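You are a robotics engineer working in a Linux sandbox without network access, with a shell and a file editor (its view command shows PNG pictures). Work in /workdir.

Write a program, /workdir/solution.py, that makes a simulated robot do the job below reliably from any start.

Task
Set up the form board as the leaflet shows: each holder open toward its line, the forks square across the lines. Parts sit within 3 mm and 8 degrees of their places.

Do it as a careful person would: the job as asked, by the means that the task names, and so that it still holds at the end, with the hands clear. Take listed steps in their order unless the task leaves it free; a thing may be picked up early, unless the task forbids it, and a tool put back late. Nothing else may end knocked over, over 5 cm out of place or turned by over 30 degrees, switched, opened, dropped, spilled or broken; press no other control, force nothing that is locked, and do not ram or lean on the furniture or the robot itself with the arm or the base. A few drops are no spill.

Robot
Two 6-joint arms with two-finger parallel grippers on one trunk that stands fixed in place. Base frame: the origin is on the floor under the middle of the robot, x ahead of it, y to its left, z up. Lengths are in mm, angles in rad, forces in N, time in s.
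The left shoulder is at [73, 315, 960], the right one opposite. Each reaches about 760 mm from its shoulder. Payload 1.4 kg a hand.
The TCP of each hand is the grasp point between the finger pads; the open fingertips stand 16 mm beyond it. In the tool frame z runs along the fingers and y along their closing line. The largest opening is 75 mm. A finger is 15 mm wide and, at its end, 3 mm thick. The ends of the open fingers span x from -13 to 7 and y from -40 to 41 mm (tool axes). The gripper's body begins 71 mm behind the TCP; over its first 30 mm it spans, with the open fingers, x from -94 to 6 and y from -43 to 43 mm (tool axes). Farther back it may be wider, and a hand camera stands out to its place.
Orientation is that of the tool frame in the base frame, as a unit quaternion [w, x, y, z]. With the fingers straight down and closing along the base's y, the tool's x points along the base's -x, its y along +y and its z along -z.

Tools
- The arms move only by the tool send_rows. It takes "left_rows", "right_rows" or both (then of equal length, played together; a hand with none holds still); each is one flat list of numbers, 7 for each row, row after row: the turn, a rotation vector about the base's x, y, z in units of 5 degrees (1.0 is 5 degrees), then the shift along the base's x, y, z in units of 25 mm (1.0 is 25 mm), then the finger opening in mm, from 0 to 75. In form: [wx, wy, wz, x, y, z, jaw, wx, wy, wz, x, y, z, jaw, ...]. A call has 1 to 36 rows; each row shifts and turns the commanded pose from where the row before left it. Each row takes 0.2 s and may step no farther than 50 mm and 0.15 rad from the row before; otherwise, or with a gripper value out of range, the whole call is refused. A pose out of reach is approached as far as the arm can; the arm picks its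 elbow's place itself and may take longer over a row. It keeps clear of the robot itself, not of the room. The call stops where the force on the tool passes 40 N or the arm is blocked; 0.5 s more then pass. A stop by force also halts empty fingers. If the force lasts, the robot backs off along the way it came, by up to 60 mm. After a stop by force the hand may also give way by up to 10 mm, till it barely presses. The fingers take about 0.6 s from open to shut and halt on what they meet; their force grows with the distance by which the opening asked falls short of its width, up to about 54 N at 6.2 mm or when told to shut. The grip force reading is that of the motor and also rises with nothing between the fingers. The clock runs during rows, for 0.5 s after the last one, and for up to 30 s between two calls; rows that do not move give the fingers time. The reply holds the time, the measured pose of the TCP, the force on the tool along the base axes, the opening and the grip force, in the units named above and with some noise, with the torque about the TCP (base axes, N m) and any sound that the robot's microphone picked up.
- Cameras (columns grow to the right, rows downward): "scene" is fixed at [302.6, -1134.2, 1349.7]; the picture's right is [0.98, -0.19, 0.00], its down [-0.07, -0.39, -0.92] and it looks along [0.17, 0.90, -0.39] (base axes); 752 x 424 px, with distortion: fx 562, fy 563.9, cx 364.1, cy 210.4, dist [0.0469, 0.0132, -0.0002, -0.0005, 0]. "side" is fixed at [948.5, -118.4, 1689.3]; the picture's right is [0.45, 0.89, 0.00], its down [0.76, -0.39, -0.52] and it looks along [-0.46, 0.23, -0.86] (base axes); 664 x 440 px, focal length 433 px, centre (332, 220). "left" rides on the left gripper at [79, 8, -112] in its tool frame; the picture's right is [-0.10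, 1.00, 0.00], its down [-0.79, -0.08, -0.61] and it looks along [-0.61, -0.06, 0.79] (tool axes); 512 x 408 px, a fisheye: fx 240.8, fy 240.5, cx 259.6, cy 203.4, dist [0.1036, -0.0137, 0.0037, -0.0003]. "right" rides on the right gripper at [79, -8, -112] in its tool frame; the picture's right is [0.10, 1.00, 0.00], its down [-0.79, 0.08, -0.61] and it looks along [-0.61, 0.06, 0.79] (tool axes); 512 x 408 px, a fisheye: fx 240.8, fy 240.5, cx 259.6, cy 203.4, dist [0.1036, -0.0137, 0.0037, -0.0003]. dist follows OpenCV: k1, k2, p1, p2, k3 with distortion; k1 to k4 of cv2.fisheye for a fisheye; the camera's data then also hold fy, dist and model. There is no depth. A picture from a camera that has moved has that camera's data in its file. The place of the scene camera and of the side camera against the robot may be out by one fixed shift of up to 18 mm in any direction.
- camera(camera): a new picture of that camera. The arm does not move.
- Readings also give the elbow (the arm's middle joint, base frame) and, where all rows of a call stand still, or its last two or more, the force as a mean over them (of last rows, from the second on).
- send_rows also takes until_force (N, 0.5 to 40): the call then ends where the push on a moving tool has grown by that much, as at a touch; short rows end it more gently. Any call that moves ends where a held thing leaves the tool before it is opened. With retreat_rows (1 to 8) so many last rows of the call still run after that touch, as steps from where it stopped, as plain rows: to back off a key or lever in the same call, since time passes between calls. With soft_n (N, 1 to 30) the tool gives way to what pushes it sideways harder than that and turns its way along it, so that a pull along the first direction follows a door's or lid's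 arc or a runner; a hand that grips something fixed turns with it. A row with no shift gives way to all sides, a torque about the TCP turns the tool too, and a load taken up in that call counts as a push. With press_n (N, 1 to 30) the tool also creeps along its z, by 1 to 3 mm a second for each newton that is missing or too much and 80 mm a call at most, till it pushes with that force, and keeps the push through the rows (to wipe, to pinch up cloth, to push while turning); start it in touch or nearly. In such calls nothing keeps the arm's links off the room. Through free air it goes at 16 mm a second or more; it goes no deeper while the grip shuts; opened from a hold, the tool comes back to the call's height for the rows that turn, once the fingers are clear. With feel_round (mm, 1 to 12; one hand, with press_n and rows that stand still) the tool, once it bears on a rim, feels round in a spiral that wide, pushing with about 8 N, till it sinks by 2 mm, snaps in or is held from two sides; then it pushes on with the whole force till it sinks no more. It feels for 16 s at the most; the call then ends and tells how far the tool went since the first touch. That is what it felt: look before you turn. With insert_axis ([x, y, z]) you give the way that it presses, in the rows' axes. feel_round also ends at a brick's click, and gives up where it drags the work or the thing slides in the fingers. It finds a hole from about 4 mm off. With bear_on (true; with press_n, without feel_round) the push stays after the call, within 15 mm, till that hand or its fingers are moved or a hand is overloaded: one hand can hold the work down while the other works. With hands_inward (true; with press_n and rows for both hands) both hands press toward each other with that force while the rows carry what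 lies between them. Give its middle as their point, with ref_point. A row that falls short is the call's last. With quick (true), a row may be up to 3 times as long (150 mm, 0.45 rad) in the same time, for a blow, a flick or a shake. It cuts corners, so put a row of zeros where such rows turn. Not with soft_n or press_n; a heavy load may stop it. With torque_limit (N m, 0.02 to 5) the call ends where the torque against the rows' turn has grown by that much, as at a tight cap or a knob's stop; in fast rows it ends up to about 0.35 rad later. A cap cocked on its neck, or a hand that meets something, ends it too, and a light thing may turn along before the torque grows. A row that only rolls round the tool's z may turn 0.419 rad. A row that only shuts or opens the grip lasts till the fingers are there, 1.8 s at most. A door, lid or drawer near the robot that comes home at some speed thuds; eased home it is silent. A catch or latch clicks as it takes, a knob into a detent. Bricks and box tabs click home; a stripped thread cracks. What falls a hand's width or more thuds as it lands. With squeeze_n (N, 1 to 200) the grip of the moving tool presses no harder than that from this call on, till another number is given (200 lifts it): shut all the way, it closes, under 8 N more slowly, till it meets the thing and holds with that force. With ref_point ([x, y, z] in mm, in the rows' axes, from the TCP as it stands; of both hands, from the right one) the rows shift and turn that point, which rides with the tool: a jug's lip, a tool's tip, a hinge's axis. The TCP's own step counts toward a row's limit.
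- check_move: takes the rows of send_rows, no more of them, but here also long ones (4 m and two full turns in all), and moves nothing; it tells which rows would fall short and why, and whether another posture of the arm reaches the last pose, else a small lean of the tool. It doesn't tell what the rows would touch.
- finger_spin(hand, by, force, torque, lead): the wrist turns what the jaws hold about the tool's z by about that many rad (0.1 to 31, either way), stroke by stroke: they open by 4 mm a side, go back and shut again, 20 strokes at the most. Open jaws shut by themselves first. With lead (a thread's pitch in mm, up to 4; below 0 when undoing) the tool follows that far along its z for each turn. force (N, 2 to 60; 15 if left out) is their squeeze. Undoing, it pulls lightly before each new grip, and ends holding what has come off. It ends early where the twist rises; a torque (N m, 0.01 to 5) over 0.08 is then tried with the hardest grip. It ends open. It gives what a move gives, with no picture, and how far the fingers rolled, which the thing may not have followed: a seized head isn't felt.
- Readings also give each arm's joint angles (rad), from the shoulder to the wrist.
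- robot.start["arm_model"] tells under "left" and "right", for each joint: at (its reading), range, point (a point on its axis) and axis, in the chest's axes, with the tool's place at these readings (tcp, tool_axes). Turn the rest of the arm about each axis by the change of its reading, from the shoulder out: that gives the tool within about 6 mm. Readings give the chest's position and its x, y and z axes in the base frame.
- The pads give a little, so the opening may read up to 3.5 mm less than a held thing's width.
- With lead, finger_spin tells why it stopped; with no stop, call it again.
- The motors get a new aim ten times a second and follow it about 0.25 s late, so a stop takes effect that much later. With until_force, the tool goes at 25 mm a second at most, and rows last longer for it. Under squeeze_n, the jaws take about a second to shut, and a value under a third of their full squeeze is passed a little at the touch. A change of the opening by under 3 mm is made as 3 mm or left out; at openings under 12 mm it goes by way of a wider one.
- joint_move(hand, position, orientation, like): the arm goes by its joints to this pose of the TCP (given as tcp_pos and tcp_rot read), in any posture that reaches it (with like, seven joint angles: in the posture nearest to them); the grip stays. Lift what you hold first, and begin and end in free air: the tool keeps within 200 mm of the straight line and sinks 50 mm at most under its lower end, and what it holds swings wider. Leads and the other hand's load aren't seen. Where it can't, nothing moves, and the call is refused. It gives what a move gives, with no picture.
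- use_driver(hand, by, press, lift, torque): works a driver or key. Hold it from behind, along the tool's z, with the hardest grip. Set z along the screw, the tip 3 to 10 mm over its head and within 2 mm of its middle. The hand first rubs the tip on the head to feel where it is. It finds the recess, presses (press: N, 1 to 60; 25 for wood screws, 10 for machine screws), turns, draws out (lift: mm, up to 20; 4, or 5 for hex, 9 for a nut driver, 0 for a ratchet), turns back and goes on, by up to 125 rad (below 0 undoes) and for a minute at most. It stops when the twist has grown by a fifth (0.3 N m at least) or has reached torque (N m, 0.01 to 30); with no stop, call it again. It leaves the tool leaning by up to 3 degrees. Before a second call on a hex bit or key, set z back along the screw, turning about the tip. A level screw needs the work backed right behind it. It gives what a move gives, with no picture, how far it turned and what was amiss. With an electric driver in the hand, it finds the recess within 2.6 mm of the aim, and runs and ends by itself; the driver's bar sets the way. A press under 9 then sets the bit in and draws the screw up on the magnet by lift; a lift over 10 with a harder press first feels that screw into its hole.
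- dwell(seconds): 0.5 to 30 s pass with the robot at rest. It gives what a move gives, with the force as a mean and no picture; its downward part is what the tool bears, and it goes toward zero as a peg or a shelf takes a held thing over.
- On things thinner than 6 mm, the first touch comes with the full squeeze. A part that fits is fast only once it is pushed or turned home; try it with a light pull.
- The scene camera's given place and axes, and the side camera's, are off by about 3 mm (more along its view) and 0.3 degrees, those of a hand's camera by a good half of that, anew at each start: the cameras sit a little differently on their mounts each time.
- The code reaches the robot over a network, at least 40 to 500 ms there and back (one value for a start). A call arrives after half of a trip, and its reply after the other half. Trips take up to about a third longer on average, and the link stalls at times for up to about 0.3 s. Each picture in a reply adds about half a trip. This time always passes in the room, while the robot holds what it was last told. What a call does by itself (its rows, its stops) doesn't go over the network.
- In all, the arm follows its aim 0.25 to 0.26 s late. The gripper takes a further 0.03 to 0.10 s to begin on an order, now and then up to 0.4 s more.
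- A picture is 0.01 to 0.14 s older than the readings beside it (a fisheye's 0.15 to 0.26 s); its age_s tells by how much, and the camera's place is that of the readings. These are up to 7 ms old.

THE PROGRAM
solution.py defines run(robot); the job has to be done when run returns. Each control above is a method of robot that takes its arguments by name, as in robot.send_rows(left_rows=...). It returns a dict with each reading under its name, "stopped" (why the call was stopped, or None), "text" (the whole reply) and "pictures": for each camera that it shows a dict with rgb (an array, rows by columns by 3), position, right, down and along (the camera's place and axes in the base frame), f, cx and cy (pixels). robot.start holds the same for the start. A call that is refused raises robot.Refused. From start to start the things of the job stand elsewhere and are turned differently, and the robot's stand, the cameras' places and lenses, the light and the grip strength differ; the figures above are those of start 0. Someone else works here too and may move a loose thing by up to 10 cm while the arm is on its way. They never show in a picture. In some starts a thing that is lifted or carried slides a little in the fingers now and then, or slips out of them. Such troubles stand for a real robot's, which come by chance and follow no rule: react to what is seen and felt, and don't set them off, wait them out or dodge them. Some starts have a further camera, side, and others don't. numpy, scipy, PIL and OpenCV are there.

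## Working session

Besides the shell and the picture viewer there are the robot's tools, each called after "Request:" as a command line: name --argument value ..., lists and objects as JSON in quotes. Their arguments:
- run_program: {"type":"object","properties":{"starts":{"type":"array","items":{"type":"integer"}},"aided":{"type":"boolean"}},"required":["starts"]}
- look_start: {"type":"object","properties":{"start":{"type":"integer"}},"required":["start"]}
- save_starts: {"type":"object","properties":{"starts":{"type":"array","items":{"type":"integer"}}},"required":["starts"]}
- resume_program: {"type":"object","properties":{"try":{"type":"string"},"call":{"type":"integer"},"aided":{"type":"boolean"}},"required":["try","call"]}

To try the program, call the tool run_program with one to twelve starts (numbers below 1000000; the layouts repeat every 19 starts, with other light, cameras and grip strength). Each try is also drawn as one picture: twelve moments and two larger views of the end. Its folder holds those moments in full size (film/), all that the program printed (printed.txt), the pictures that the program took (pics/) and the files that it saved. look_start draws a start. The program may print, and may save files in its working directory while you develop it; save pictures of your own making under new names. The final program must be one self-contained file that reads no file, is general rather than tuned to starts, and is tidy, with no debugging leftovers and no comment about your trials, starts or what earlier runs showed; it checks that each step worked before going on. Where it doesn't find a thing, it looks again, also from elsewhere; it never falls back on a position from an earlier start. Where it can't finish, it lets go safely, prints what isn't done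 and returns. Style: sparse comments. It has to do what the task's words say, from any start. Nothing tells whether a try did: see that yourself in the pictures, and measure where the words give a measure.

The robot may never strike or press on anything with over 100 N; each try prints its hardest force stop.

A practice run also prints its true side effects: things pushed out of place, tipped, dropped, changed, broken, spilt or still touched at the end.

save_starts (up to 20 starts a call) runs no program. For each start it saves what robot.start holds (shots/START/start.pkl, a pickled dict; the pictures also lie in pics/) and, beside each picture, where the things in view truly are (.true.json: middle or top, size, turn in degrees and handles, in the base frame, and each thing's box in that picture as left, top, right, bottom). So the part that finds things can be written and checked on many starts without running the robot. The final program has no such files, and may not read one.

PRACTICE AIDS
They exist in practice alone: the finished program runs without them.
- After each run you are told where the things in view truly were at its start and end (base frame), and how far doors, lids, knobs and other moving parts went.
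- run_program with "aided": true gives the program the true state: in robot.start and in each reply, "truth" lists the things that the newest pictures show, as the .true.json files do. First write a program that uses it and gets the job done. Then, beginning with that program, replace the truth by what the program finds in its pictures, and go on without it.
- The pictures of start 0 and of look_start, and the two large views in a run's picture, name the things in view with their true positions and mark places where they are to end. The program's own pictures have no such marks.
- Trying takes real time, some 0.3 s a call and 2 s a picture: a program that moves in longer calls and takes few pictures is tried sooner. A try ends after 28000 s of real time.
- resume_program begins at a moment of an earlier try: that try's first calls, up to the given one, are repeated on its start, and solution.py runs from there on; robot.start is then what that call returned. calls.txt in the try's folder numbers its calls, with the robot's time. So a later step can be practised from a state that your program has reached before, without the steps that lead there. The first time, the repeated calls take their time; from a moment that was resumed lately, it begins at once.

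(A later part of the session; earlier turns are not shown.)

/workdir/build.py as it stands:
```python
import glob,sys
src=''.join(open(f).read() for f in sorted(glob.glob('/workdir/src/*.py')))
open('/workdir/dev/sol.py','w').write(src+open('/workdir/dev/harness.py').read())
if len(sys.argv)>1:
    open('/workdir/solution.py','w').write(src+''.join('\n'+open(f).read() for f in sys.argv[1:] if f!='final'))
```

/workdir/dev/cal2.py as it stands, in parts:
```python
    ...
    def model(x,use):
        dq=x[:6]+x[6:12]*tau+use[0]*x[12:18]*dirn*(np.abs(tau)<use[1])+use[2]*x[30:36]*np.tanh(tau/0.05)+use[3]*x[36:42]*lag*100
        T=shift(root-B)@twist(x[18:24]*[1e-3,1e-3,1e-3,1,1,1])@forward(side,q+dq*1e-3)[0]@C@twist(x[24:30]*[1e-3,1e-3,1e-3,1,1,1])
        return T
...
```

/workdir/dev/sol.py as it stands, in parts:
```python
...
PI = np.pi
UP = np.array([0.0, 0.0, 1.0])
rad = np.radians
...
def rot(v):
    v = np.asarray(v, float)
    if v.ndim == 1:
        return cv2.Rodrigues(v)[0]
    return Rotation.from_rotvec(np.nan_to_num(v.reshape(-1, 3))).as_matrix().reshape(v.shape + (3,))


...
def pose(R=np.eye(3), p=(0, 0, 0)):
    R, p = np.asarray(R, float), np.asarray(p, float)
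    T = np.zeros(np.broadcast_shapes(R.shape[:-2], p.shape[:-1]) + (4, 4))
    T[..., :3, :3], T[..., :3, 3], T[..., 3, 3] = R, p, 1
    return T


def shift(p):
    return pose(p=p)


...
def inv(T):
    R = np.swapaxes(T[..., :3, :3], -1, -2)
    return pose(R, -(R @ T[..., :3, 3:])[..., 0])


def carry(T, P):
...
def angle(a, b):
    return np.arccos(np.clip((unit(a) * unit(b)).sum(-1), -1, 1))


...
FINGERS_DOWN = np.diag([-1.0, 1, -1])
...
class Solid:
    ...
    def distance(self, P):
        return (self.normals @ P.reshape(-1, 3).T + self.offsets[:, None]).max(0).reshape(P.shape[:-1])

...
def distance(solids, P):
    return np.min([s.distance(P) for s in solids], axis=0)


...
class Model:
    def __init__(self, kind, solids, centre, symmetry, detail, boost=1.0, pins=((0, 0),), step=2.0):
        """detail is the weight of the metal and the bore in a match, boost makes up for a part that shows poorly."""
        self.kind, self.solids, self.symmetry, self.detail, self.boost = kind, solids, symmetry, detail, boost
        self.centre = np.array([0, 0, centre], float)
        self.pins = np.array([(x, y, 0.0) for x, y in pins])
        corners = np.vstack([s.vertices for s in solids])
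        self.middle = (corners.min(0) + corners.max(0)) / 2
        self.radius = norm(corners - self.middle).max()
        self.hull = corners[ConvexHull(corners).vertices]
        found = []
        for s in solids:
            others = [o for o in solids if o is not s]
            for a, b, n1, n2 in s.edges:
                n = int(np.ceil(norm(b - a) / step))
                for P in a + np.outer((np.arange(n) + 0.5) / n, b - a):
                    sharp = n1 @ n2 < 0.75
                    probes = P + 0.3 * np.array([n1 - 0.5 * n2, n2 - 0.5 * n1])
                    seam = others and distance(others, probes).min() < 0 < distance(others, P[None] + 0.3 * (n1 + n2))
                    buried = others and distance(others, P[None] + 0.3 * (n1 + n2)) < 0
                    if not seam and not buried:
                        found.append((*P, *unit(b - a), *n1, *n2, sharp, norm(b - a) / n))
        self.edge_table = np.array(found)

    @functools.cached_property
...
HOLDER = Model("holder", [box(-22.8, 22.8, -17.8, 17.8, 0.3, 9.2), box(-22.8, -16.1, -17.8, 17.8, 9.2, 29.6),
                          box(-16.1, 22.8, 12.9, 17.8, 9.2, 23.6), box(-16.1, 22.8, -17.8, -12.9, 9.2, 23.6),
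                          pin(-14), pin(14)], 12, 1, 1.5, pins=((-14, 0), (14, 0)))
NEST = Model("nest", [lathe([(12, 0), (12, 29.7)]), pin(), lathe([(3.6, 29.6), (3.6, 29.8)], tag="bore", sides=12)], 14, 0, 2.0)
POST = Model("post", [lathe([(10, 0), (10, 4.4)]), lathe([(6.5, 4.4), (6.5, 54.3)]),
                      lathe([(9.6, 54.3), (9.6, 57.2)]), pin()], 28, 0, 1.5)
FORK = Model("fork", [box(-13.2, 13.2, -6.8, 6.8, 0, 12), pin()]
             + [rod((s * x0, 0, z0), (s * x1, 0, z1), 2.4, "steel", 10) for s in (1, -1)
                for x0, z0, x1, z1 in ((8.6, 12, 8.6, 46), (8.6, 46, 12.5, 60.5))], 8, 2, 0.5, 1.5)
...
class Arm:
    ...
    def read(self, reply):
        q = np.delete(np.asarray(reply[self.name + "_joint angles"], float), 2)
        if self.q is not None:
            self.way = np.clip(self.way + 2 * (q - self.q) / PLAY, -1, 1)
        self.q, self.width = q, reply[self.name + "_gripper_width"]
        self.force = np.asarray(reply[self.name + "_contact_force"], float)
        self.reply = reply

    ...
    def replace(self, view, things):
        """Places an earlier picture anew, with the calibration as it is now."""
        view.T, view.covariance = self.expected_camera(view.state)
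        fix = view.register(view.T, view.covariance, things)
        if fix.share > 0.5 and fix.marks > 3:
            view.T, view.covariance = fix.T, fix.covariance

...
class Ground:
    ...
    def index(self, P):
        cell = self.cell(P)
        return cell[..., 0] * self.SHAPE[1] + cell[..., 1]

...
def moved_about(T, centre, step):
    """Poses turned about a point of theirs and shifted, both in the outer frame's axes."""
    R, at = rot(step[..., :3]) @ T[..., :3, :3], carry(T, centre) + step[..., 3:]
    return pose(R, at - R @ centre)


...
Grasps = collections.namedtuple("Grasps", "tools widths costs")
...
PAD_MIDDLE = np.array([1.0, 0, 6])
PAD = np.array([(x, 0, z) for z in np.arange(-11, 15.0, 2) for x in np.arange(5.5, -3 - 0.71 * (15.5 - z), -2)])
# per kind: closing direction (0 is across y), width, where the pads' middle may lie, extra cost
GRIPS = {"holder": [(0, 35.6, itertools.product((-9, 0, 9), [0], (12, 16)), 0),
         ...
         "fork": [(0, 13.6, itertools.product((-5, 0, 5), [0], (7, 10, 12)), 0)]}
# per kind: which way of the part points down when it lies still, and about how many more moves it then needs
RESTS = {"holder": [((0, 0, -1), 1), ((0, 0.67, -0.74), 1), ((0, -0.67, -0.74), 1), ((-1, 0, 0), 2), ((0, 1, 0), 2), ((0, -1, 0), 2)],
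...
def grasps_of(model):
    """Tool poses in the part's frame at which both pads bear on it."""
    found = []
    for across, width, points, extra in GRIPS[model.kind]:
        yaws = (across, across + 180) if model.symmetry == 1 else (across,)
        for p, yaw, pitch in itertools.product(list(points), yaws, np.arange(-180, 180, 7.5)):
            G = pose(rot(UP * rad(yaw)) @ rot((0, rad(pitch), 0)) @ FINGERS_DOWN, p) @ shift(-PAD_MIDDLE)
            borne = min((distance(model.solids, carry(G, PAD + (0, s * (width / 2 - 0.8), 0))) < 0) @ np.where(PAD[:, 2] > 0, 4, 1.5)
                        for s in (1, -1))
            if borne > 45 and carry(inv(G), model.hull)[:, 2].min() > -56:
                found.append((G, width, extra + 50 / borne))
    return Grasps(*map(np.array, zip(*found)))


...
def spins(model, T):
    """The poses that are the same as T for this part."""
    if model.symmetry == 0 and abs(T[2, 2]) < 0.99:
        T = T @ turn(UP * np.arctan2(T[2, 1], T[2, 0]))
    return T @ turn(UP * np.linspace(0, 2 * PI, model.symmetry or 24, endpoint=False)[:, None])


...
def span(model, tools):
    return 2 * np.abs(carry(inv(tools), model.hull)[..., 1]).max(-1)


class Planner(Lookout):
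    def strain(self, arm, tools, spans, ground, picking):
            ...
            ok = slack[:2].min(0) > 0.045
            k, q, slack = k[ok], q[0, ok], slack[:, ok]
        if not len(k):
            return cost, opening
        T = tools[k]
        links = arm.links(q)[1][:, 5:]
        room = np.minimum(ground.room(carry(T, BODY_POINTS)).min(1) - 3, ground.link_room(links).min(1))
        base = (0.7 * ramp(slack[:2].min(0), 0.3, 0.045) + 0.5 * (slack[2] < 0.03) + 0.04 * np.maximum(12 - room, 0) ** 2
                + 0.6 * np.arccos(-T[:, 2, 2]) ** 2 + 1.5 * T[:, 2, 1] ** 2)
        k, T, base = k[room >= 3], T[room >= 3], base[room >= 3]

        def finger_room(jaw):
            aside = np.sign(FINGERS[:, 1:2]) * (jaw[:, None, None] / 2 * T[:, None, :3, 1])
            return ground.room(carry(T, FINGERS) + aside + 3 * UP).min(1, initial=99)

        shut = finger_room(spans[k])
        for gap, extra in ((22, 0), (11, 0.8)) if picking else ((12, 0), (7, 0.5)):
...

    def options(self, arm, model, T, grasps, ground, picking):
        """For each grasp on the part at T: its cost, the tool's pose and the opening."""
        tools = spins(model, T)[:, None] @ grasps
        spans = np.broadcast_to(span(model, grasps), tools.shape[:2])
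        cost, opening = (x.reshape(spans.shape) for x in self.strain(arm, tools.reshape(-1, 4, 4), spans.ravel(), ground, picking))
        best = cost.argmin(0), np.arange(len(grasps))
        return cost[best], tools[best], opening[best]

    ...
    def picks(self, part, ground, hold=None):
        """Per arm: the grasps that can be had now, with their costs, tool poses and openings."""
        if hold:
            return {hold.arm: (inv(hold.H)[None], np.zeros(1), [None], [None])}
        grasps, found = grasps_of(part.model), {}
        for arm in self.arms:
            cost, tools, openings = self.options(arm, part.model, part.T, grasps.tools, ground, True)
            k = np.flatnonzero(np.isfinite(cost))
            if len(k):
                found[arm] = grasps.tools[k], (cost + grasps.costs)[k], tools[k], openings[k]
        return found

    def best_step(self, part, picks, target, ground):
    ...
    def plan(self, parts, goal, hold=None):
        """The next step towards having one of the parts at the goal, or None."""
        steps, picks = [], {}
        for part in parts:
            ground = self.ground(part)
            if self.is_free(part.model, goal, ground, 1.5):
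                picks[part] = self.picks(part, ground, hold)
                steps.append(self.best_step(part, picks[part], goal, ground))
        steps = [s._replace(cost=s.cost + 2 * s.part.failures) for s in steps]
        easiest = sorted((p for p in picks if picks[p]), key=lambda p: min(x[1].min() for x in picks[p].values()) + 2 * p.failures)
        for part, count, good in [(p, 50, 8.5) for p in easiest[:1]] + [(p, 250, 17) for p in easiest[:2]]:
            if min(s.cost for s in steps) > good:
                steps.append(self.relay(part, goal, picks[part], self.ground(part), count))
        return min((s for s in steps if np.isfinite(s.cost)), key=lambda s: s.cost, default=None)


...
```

View /workdir/v/s.png

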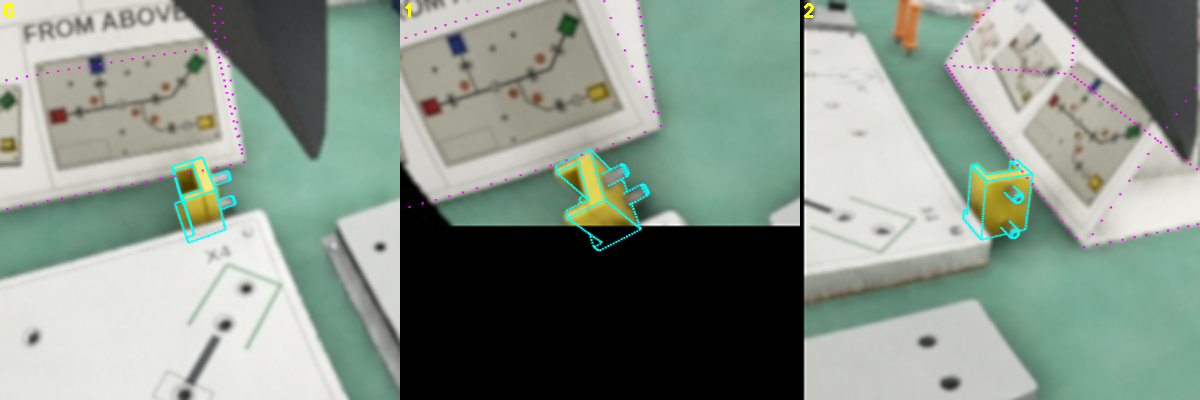

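```bash
cd /workdir && python3 - <<'E'
s=open('/workdir/src/70_planning.py').read()
a=s.index('# per kind: closing direction');b=s.index('# per kind: which way')
s=s[:a]+'''ACROSS = {"y": np.eye(3), "x": rot((0, 0, PI / 2)), "z": rot((PI / 2, 0, 0))}
# per kind: the closing direction, the width, where the pads' middle may lie (x, y, z) and an extra cost
GRIPS = {"holder": [("y", 35.6, ((-9, 0, 9), [0], (12, 16)), 0), ("x", 45.6, ([0], (-13, 0, 13), (7, 12)), 0.7),
                    ("z", 23.3, ((0, 8, 15), (-13, 13), [12]), 1.2), ("z", 29.3, ([-20], (-11, 11), [15]), 1.5)],
         "nest": [("y", 24, ([0], [0], (12, 17, 22)), 0)],
         "post": [("y", 13, ([0], [0], (16, 24, 32, 40)), 0)],
         "fork": [("y", 13.6, ((-5, 0, 5), [0], (7, 10, 12)), 0), ("x", 26.4, ([0], [0], (4, 8)), 1.5)]}
'''+s[b:]
a=s.index('    found = []\n    for across');b=s.index('    return Grasps(')
s=s[:a]+'''    found = []
    for across, width, points, extra in GRIPS[model.kind]:
        flips = (0, PI) if model.symmetry == 1 else (0,)
        for p, flip, pitch in itertools.product(itertools.product(*points), flips, rad(np.arange(-180, 180, 7.5))):
            G = pose(ACROSS[across] @ rot(UP * flip) @ rot((0, pitch, 0)) @ FINGERS_DOWN, p) @ shift(-PAD_MIDDLE)
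            x, y, z = carry(inv(G), model.points).T
            behind_finger = (np.abs(y) > width / 2 + 1) & (z < 17.5) & (x < 8.5) & (x > -5 - np.minimum(15.5 - z, 60))
            if z.min() < -56 or (behind_finger.any() and model is not POST):
                continue
            borne = min((distance(model.solids, carry(G, PAD + (0, s * (width / 2 - 0.8), 0))) < 0) @ np.where(PAD[:, 2] > 0, 4, 1.5)
                        for s in (1, -1))
            if borne > 40:
                found.append((G, width, extra + 50 / borne))
'''+s[b:]
s=s.replace("np.arccos(-T[:, 2, 2]) ** 2","angle(T[:, :3, 2], -UP) ** 2")
s=s.replace('''    def options(self, arm, model, T, grasps, ground, picking):
        """For each grasp on the part at T: its cost, the tool's pose and the opening."""
        tools = spins(model, T)[:, None] @ grasps
        spans = np.broadcast_to(span(model, grasps), tools.shape[:2])
''','''    def options(self, arm, model, T, grasps, ground, picking, askew=False):
        """For each grasp on the part at T: its cost, the tool's pose and the opening. Askew, the fingers straighten the part."""
        poses = spins(model, T)
        if askew:
            poses = moved_about(poses[:, None], model.centre, 0.3 * np.vstack([np.eye(6)[:3], -np.eye(6)[:3]])).reshape(-1, 4, 4)
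        tools = poses[:, None] @ grasps
        spans = np.broadcast_to(span(model, grasps) + 0.3 * model.radius * askew, tools.shape[:2])
''')
s=s.replace('''        for arm in self.arms:
            cost, tools, openings = self.options(arm, part.model, part.T, grasps.tools, ground, True)
            k = np.flatnonzero(np.isfinite(cost))
            if len(k):
                found[arm] = grasps.tools[k], (cost + grasps.costs)[k], tools[k], openings[k]
        return found
''','''        for askew in (False, True):
            for arm in self.arms:
                cost, tools, openings = self.options(arm, part.model, part.T, grasps.tools, ground, True, askew)
                k = np.flatnonzero(np.isfinite(cost))
                if len(k):
                    found[arm] = grasps.tools[k], (cost + grasps.costs)[k] + 3 * askew, tools[k], openings[k]
            if found:
                break
        return found
''')
s=s.replace("[(p, 50, 8.5) for p","[(p, 50, 5) for p")
open('/workdir/src/70_planning.py','w').write(s)
E
python3 build.py; cd dev; export OMP_NUM_THREADS=1 OPENBLAS_NUM_THREADS=1; python3 -c "
from sol import *
for m in (HOLDER,NEST,POST,FORK): t=_time.time() if 0 else 0;g=grasps_of(m);print(m.kind,collections.Counter(g.widths.tolist()))
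"; python3 p2.py 010_start19 010_start20
```

```text
holder Counter({35.6: 576, 45.6: 576, 23.3: 84, 29.3: 28})
nest Counter({24: 144})
post Counter({13: 192})
fork Counter({13.6: 432, 26.4: 78})
010_start19 red r4.1/0> l0.5/22 | blu r5.4/15> l0.6/30 | yel r0.7/37 | gre r7.6/36> r1.1/52 | whi l0.4/7 | whi l0.5/14 | ora l0.4/7 | ora l0.4/0 | ora l0.4/0 | ora l1.5/52 | bla l1.9/15 | bla l9.7/7> l4.6/7 | bla l2.4/22 | bla l8.8/22> r3.1/29 | bla l2.8/37 8s
010_start20 red r0.4/22 | blu r2.6/18 | yel r6.8/22> r1.0/52 | gre r4.5/34 | whi l0.4/14 | whi l0.9/37 | ora l0.4/0 | ora l0.7/29 | ora l0.8/30 | ora l1.4/52 | bla l1.2/0 | bla l2.9/15 | bla l4.0/37 | bla l7.2/0> r2.8/22 | bla l5.8/0> r1.8/0 5s
```

```bash
cd /workdir && ls -la . src dev && wc -l src/*.py
```

```text
.:
total 104
drwxr-xr-x  9 agent agent  4096 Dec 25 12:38 .
drwxr-xr-x 22 root  root   4096 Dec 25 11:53 ..
-rw-r--r--  1 agent agent   307 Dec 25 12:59 build.py
-rw-r--r--  1 agent agent   186 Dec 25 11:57 crop.py
drwxr-xr-x  3 agent agent  4096 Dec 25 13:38 dev
drwxr-xr-x  2 agent agent  4096 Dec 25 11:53 pics
drwxr-xr-x 22 agent agent  4096 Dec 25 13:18 runs
drwxr-xr-x 40 agent agent  4096 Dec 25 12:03 shots
-rw-r--r--  1 agent agent 51764 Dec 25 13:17 solution.py
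drwxr-xr-x  2 agent agent  4096 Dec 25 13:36 src
drwxr-xr-x  3 agent agent  4096 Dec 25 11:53 start0
-rw-r--r--  1 agent agent   941 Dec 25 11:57 truth.py
drwxr-xr-x  2 agent agent  4096 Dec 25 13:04 v

dev:
total 351508
drwxr-xr-x 3 agent agent      4096 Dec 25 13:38 .
drwxr-xr-x 9 agent agent      4096 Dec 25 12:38 ..
-rw-r--r-- 1 agent agent  17011058 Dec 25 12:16 L4.pkl
-rw-r--r-- 1 agent agent 146760849 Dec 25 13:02 V4.pkl
-rw-r--r-- 1 agent agent 195670114 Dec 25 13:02 V9.pkl
drwxr-xr-x 2 agent agent      4096 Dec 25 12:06 __pycache__
-rw-r--r-- 1 agent agent      2421 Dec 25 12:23 board.py
-rw-r--r-- 1 agent agent    248359 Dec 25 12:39 cal.pkl
-rw-r--r-- 1 agent agent      1083 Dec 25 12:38 cal1.py
-rw-r--r-- 1 agent agent      1919 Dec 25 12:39 cal2.py
-rw-r--r-- 1 agent agent      2817 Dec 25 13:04 col.py
-rw-r--r-- 1 agent agent      1912 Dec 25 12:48 e1.py
-rw-r--r-- 1 agent agent      3914 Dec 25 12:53 e2.py
-rw-r--r-- 1 agent agent       296 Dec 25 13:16 e3.py
-rw-r--r-- 1 agent agent      1712 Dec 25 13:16 fake.py
-rw-r--r-- 1 agent agent      4092 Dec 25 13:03 geo.py
-rw-r--r-- 1 agent agent      3067 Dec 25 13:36 harness.py
-rw-r--r-- 1 agent agent      4686 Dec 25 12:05 kin.py
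-rw-r--r-- 1 agent agent      1079 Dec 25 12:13 mos0.py
-rw-r--r-- 1 agent agent       878 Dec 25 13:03 ortho.py
-rw-r--r-- 1 agent agent       796 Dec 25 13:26 p1.py
-rw-r--r-- 1 agent agent      1231 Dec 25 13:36 p2.py
-rw-r--r-- 1 agent agent      1789 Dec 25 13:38 p3.py
-rw-r--r-- 1 agent agent       749 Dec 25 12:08 rect.py
-rw-r--r-- 1 agent agent       861 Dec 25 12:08 sheet.py
-rw-r--r-- 1 agent agent     94668 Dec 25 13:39 sol.py
-rw-r--r-- 1 agent agent       553 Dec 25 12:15 t1.py
-rw-r--r-- 1 agent agent      1891 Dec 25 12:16 t2.py
-rw-r--r-- 1 agent agent      1242 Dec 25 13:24 views.py
-rw-r--r-- 1 agent agent       282 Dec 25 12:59 z1.py
-rw-r--r-- 1 agent agent       750 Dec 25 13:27 z10.py
-rw-r--r-- 1 agent agent      1282 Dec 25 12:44 z2.py
-rw-r--r-- 1 agent agent       953 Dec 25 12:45 z3.py
-rw-r--r-- 1 agent agent       434 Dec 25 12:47 z4.py
-rw-r--r-- 1 agent agent       904 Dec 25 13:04 z5.py
-rw-r--r-- 1 agent agent      1251 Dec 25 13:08 z6.py
-rw-r--r-- 1 agent agent       735 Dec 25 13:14 z7.py
-rw-r--r-- 1 agent agent       829 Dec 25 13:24 z8.py
-rw-r--r-- 1 agent agent       749 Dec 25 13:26 z9.py

src:
total 120
drwxr-xr-x 2 agent agent  4096 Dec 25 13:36 .
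drwxr-xr-x 9 agent agent  4096 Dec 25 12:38 ..
-rw-r--r-- 1 agent agent  8642 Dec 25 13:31 10_base.py
-rw-r--r-- 1 agent agent  6456 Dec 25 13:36 20_station.py
-rw-r--r-- 1 agent agent  7025 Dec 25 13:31 25_parts.py
-rw-r--r-- 1 agent agent 10165 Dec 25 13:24 30_view.py
-rw-r--r-- 1 agent agent 12980 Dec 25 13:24 40_arm.py
-rw-r--r-- 1 agent agent  2523 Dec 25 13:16 45_ground.py
-rw-r--r-- 1 agent agent 14950 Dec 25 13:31 50_finding.py
-rw-r--r-- 1 agent agent  8503 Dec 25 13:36 60_workplace.py
-rw-r--r-- 1 agent agent  8786 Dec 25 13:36 65_lookout.py
-rw-r--r-- 1 agent agent 11571 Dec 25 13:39 70_planning.py
  231 src/10_base.py
  125 src/20_station.py
  123 src/25_parts.py
  200 src/30_view.py
  243 src/40_arm.py
   54 src/45_ground.py
  274 src/50_finding.py
  166 src/60_workplace.py
  166 src/65_lookout.py
  201 src/70_planning.py
 1783 total
```

```bash
cd /workdir && cat src/10_base.py src/20_station.py
```

```text
"""Sets up the form board: holders, clip nests, guide posts and forks, in the leaflet's order.

All places are in the board's frame (origin in the middle of its top, x away from the robot,
y to the left). Every hand picture is registered on the board's drawing, which also calibrates
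the arms. Parts are found by fitting their models to the pictures.
"""
import collections
import functools
import itertools

import cv2
import numpy as np
from scipy import ndimage
from scipy.optimize import least_squares
from scipy.spatial import ConvexHull, cKDTree
from scipy.spatial.transform import Rotation

PI = np.pi
UP = np.array([0.0, 0.0, 1.0])
rad = np.radians


# ---------------------------------------------------------------- poses

def unit(v):
    v = np.asarray(v, float)
    return v / np.maximum(np.linalg.norm(v, axis=-1, keepdims=True), 1e-12)


def norm(v):
    return np.linalg.norm(v, axis=-1)


def rot(v):
    v = np.asarray(v, float)
    if v.ndim == 1:
        return cv2.Rodrigues(v)[0]
    return Rotation.from_rotvec(np.nan_to_num(v.reshape(-1, 3))).as_matrix().reshape(v.shape + (3,))


def rotvec(R):
    return Rotation.from_matrix(R.reshape(-1, 3, 3)).as_rotvec().reshape(R.shape[:-1])


def pose(R=np.eye(3), p=(0, 0, 0)):
    R, p = np.asarray(R, float), np.asarray(p, float)
    T = np.zeros(np.broadcast_shapes(R.shape[:-2], p.shape[:-1]) + (4, 4))
    T[..., :3, :3], T[..., :3, 3], T[..., 3, 3] = R, p, 1
    return T


def shift(p):
    return pose(p=p)


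def turn(v):
    return pose(rot(v))


def twist(x):
    x = np.asarray(x, float)
    return pose(rot(x[..., :3]), x[..., 3:6])


def untwist(T):
    return np.concatenate([rotvec(T[..., :3, :3]), T[..., :3, 3]], -1)


def inv(T):
    R = np.swapaxes(T[..., :3, :3], -1, -2)
    return pose(R, -(R @ T[..., :3, 3:])[..., 0])


def carry(T, P):
    P = np.asarray(P, float)
    if T.ndim == 2:
        return P @ T[:3, :3].T + T[:3, 3]
    if P.ndim == 1:
        return T[..., :3, :3] @ P + T[..., :3, 3]
    return P @ np.swapaxes(T[..., :3, :3], -1, -2) + T[..., None, :3, 3]


def angle(a, b):
    return np.arccos(np.clip((unit(a) * unit(b)).sum(-1), -1, 1))


def align(a, b):
    """The shortest turn that takes direction a to direction b."""
    axis = np.cross(a, b)
    if norm(axis) < 1e-9:
        axis = np.cross(a, [0.6, 0.8, 0.013])
    return rot(unit(axis) * angle(a, b))


def blend(A, B, t):
    return pose(rot(rotvec(B[:3, :3] @ A[:3, :3].T) * t) @ A[:3, :3], A[:3, 3] * (1 - t) + B[:3, 3] * t)


# ---------------------------------------------------------------- arm kinematics (base frame)

SIDE = {"left": 1, "right": -1}
Q_LOW = np.array([-2.583, -1.536, 0.035, -1.536, 0.035, -2.059])
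Q_HIGH = np.array([3.019, 2.059, 3.054, 1.536, 3.107, 2.059])
Q_SQUARE = np.array([0, 0, PI / 2, PI / 2, PI / 2, 0])
JOINT_AT = np.array([[0, 0, 0], [20, 0, 0], [20, 0, 264], [265, 0, 324], [265, 0, 250], [265, 0, 250.0]])
FINGERS_DOWN = np.diag([-1.0, 1, -1])
UPPER_ARM, FOREARM, FOREARM_BEND = 264.0, np.hypot(245, 60), np.arctan2(60, 245)
LINK_MASS = np.array([1.5, 1.0, 0.47, 0.4, 0.7])
WRIST_LINK, WRIST_IN_TOOL = 74.0, np.array([-44, 0, -166.3])


def forward(side, q):
    """Tool pose, joint points and joint axes, from the arm's root."""
    q = np.asarray(q, float)
    axes = np.array([[0, 0, -side], [0, 1, 0], [0, 1, 0], [0, 1, 0], [side, 0, 0], [0, 0, side]], float)
    T = np.broadcast_to(np.eye(4), q.shape[:-1] + (4, 4))
    points, directions = [], []
    for i in range(6):
        points.append(carry(T, JOINT_AT[i]))
        directions.append(T[..., :3, :3] @ axes[i])
        R = rot((q[..., i, None] - Q_SQUARE[i]) * axes[i])
        T = T @ pose(R, JOINT_AT[i] - R @ JOINT_AT[i])
    tool = T @ pose(FINGERS_DOWN, JOINT_AT[5] - FINGERS_DOWN @ WRIST_IN_TOOL)
    return tool, np.stack(points, -2), np.stack(directions, -2)


def inverse(side, T):
    """Joint angles for tool poses given from the arm's root; NaN where out of reach."""
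    W = carry(T, WRIST_IN_TOOL)
    yaw = np.arctan2(W[..., 1], W[..., 0])
    M = rot(-yaw[..., None] * UP) @ T[..., :3, :3] @ FINGERS_DOWN
    pitch = np.arctan2(M[..., 0, 2], M[..., 2, 2])
    lean = -np.arcsin(np.clip(M[..., 1, 2], -1, 1))
    roll = np.arctan2(M[..., 1, 0], M[..., 1, 1])
    x = np.hypot(W[..., 0], W[..., 1]) - JOINT_AT[1, 0] + WRIST_LINK * np.sin(pitch)
    z = W[..., 2] + WRIST_LINK * np.cos(pitch)
    c = (x * x + z * z - UPPER_ARM ** 2 - FOREARM ** 2) / (2 * UPPER_ARM * FOREARM)
    bend = np.arccos(np.where(np.abs(c) <= 1, c, np.nan))
    q2 = np.arctan2(x, z) - np.arctan2(FOREARM * np.sin(bend), UPPER_ARM + FOREARM * np.cos(bend))
    q3 = bend + FOREARM_BEND
    return np.stack([-side * yaw, q2, q3, pitch + PI - q2 - q3, PI / 2 + side * lean, side * roll], -1)


def gravity_torque(side, q):
    tool, points, axes = forward(side, q)
    centres = np.concatenate([(points[..., 1:5, :] + points[..., 2:, :]) / 2, carry(tool, (-40, 0, -95))[..., None, :]], -2)
    moments = np.cross(centres[..., None, :, :] - points[..., None, :], -9.81e-3 * UP)
    return ((moments * axes[..., None, :]).sum(-1) * LINK_MASS * (np.arange(6)[:, None] <= np.arange(1, 6))).sum(-1)


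def joint_room(q):
    """How far the joints are from their ends and the elbow from straight."""
    room = np.minimum(q - Q_LOW, Q_HIGH - q).min(-1)
    return np.nan_to_num(np.minimum(room, (q[..., 2] - FOREARM_BEND - 0.1) / 2), nan=-1.0)


# ---------------------------------------------------------------- convex models

class Solid:
    def __init__(self, vertices, tag="body"):
        self.tag = tag
        self.vertices = np.asarray(vertices, float)
        hull = ConvexHull(self.vertices)
        _, first, face = np.unique(np.round(hull.equations, 4) + 0.0, axis=0, return_index=True, return_inverse=True)
        face = face.ravel()
        self.normals, self.offsets = hull.equations[first, :3], hull.equations[first, 3]
        self.triangles = self.vertices[hull.simplices]
        self.edges = []
        for i, (corners, beside) in enumerate(zip(hull.simplices, hull.neighbors)):
            for k, j in enumerate(beside):
                if i < j and face[i] != face[j]:
                    a, b = self.vertices[np.delete(corners, k)]
                    self.edges.append((a, b, self.normals[face[i]], self.normals[face[j]]))

    def distance(self, P):
        return (self.normals @ P.reshape(-1, 3).T + self.offsets[:, None]).max(0).reshape(P.shape[:-1])

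    def hit(self, origin, rays):
        """Distance along each ray to the solid, inf if it misses."""
        slope = self.normals @ rays.reshape(-1, 3).T
        with np.errstate(divide="ignore", invalid="ignore"):
            t = -(self.normals @ origin.reshape(-1, 3).T + self.offsets[:, None]) / slope
        near, far = np.where(slope < 0, t, -np.inf).max(0), np.where(slope >= 0, t, np.inf).min(0)
        return np.where((near < far) & (near > 0), near, np.inf).reshape(np.broadcast_shapes(origin.shape, rays.shape)[:-1])

    def moved(self, T):
        return Solid(carry(T, self.vertices), self.tag)


def box(x0, x1, y0, y1, z0, z1, tag="body"):
    return Solid(list(itertools.product((x0, x1), (y0, y1), (z0, z1))), tag)


def lathe(profile, at=(0, 0), tag="body", sides=20):
    a = np.arange(sides) * 2 * PI / sides
    grow = 2 / (1 + np.cos(PI / sides))
    return Solid([(at[0] + grow * r * np.cos(t), at[1] + grow * r * np.sin(t), z) for r, z in profile for t in a], tag)


def rod(a, b, radius, tag="body", sides=6):
    a, b = np.asarray(a, float), np.asarray(b, float)
    return lathe([(radius, 0), (radius, norm(b - a))], tag=tag, sides=sides).moved(pose(align(UP, b - a), a))


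def distance(solids, P):
    return np.min([s.distance(P) for s in solids], axis=0)


def depth(solids, origin, rays):
    return np.min([s.hit(origin, rays) for s in solids], axis=0)


def surface_points(solids, step):
    """Points spread over the outside of the solids, corners and edges first."""
    found = [s.vertices for s in solids]
    for s in solids:
        found += [np.linspace(a, b, int(norm(b - a) / step) + 2) for a, b, _, _ in s.edges]
    for s in solids:
        for a, b, c in s.triangles:
            n = int(2 * max(norm(b - a), norm(c - a), norm(c - b)) / step) + 1
            i, j = np.triu_indices(n + 1)
            found.append(a + np.outer(i, b - a) / n + np.outer(j - i, c - a) / n)
    P = np.vstack(found)
    P = P[distance(solids, P) > -0.3]
    tree, free, keep = cKDTree(P), np.ones(len(P), bool), []
    for i in range(len(P)):
        if free[i]:
            keep.append(i)
            free[tree.query_ball_point(P[i], 0.7 * step)] = False
    return P[keep]


# ---------------------------------------------------------------- the board's drawing and the station

HOLDER_PLACES = {"red": (0, 200, -90), "blue": (118, 70, 180), "yellow": (-90, -202, 90), "green": (80, -200, 135)}
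NEST_PLACES = [(0, 22, 0), (-90, -148, 0)]
POST_PLACES = [(25, 94, 0), (-27, -12, 0), (-55, -61, 0), (29, -108, 0)]
FORK_PLACES = [(0, 140, 0), (66, 70, 90), (0, -75, 0), (35, -155, 45), (-90, -105, 0)]
SPARE_HOLES = [(80, 150), (85, -10), (100, -70), (-75, 35)]
FORK_RACK_HOLES = [(x, y) for x in range(-125, 126, 50) for y in (308, 362)]
HOLDER_RACK_HOLES = [(x, y) for x in (86, 22, -42, -106) for y in (-306, -334)]
PIN_PITCH, PIN_LENGTH, TABLE = 28.0, 14.0, -20.0


def place_pose(place):
    return pose(rot(UP * rad(place[2])), (place[0], place[1], 0))


HOLDER_HOLES = [tuple(carry(place_pose(p), (s * PIN_PITCH / 2, 0, 0))[:2])
                for p in HOLDER_PLACES.values() for s in (-1, 1)]
BOARD_HOLES = HOLDER_HOLES + [p[:2] for p in NEST_PLACES + POST_PLACES + FORK_PLACES] + SPARE_HOLES
HOLE_MARKS = np.array([(*h, -2.2) for h in BOARD_HOLES] + [(*h, 0) for h in FORK_RACK_HOLES + HOLDER_RACK_HOLES])

BOARD = box(-150, 150, -240, 240, TABLE, 0, "board")
STATION = [BOARD,
           box(-145, 145, 287, 383, TABLE, 0, "rack"), box(-145, 145, 275, 395, TABLE, TABLE + 3, "rack"),
           box(-140, 120, -354, -286, TABLE, 0, "rack"), box(-140, 120, -366, -274, TABLE, TABLE + 3, "rack"),
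           box(245, 470, -665, -495, TABLE, 110, "bin"), box(285, 470, 495, 685, TABLE, 15, "coil")]
BENCH = box(-207, 470, -685, 685, TABLE - 30, TABLE, "bench")
LEAFLET = Solid([(x, y, TABLE + z) for x, z in ((0, 0), (193, 0), (140, 265), (150, 265)) for y in (-210, 210)], "leaflet")
LEAFLET_ZONE = box(170, 480, -340, 340, TABLE, 250)
SHOULDER_PLATE = box(-80, 162, -440, 440, 830, 895, "robot")


def drawn_lines():
    """The printed strokes as (points, width)."""
    def frame(place, corners):
        return carry(place_pose(place), [(x, y, 0) for x, y in corners])[:, :2]

    def ring(place, r):
        return frame(place, [(r * np.cos(a), r * np.sin(a)) for a in np.linspace(0, 2 * PI, 17)])

    lines = [([(0, 177), (0, 36)], 6), ([(0, 8), (0, -120), (63.7, -183.7)], 6), ([(0, 70), (95, 70)], 3.5),
             ([(0, -35), (-55, -35), (-90, -70), (-90, -134)], 3.5), ([(-90, -162), (-90, -179)], 3.5),
             ([(143, 233), (-143, 233), (-143, -233), (143, -233), (143, 233)], 0.6),
             ([(-85, 227), (-137, 227), (-137, 83), (-85, 83), (-85, 227)], 0.5)]
    lines += [(frame(p, [(24, 20), (-25, 20), (-25, -20), (24, -20)]), 2) for p in HOLDER_PLACES.values()]
    lines += [(frame(p, [(15.5, 8.5), (-15.5, 8.5), (-15.5, -8.5), (15.5, -8.5), (15.5, 8.5)]), 0.8)
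              for p in FORK_PLACES]
    return lines + [(ring(p, 11.9), 1.5) for p in POST_PLACES] + [(ring(p, 13.7), 0.8) for p in NEST_PLACES]


def line_marks():
    """Points on the strokes, clear of holes and crossings, with their directions and widths."""
    marks = []
    for k, (points, width) in enumerate(drawn_lines()):
        for a, b in zip(np.array(points[:-1], float), np.array(points[1:], float)):
            n = max(int(norm(b - a) / (4 if width > 1 else 7)), 1)
            ends = 0.5 if n < 3 else 1
            marks += [(*(a + (b - a) * t), *unit(b - a), width, k) for t in np.linspace(ends / n, 1 - ends / n, max(n - 1, 1))]
    M = np.array(marks)
    gap = norm(M[:, None, :2] - M[None, :, :2]) - M[None, :, 4] / 2
    keep = (np.where(M[:, None, 5] != M[None, :, 5], gap, 99).min(1) > 3.5)
    keep &= norm(M[:, None, :2] - HOLE_MARKS[None, :, :2]).min(1) > 9.5
    M, zero = M[keep], np.zeros((keep.sum(), 1))
    return np.hstack([M[:, :2], zero]), np.hstack([M[:, 2:4], zero]), M[:, 4]


def ink_map():
    """Distance in mm from each square millimetre of the tops to the nearest print, hole or screw."""
    def at(points):
        return np.rint((np.array(points, float)[..., ::-1] + INK_ORIGIN[::-1]) * 16).astype(np.int32)

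    blank = np.ones(2 * INK_ORIGIN, np.uint8)
    for points, width in drawn_lines():
        cv2.polylines(blank, [at(points)], False, 0, max(int(width), 1), shift=4)
    for spots, r in ((BOARD_HOLES, 7), (FORK_RACK_HOLES + HOLDER_RACK_HOLES + SCREWS, 5)):
        for p in spots:
            cv2.circle(blank, at(p).tolist(), 16 * r, 0, -1, shift=4)
    for x0, x1, y0, y1 in LETTERING:
        cv2.rectangle(blank, *at([(x0, y0), (x1, y1)]).tolist(), 0, -1, shift=4)
    return cv2.distanceTransform(blank, cv2.DIST_L2, 5)


SCREWS = [(132, 224), (132, -224), (-132, -224), (-132, 40)]
LETTERING = [(x - 7, x + 7, y - 10, y + 10) for x, y in ((-32, 200), (118, 32), (-122, -202), (122, -200))] + [
    (-107, -91, 113, 197), (-119, -112, 92, 218), (-132, -124, 115, 196)]
INK_ORIGIN = np.array([160, 400])
INK = ink_map()
HOLES = cKDTree(HOLE_MARKS[:, :2])
LINE_POINTS, LINE_ALONG, LINE_WIDTH = line_marks()


# ---------------------------------------------------------------- the hand (tool frame)

def finger(sign):
    """One finger with its pad at y = 0, as two convex pieces."""
    tip = [(x, y, 15.5) for x in (6.5, -3) for y in (0, 3)]
    neck = [(6.5, 0.5, -7), (6.5, 6, -7), (-19, 0.5, -7), (-19, 4, -7)]
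    root = [(6.5, 2.5, -64), (6.5, 24, -64), (6.5, 24, -48), (-82, 2.5, -64), (-90, 24, -64),
            (-60, 2, -46), (-90, 24, -59)]
    return [Solid(np.array(v) * (1, sign, 1), "finger") for v in (tip + neck, neck + root)]


FINGER = {1: finger(1), -1: finger(-1)}
HAND_BODY = [box(-94, 6, -43, 43, -92, -70, "hand"), box(-88, -70, -12, 12, -112, -92, "hand"),
             lathe([(30, -195), (30, -92)], (-44, 0), "hand", 12)]
SLIDE = {s: box(-8, 6.5, -34 * s, 24 * s, -72, -62, "hand") for s in (1, -1)}
CAMERA_ARM = [box(72, 100, -21, 21, -135, -107), rod((-15, 0, -122), (80, 0, -122), 9)]
FINGER_POINTS = np.vstack([P[(P[:, 2] > -12) == tip] for tip, step in ((True, 6.0), (False, 12.0))
                           for P in [surface_points(FINGER[1], step)]]) + (0, 0.01, 0)
FINGERS = np.vstack([FINGER_POINTS, FINGER_POINTS * (1, -1, 1)])
BODY_POINTS = surface_points(HAND_BODY + CAMERA_ARM, 16.0)


def hand_depth(origin, rays, jaw):
    """Distance along rays (tool frame) to the hand."""
    d = depth(HAND_BODY, origin, rays)
    for s in (1, -1):
        d = np.minimum(d, depth(FINGER[s] + [SLIDE[s]], origin - (0, s * jaw / 2, 0), rays))
    return d



def finger_points(jaw):
    return FINGERS + np.sign(FINGERS) * (0, jaw / 2, 0)
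```

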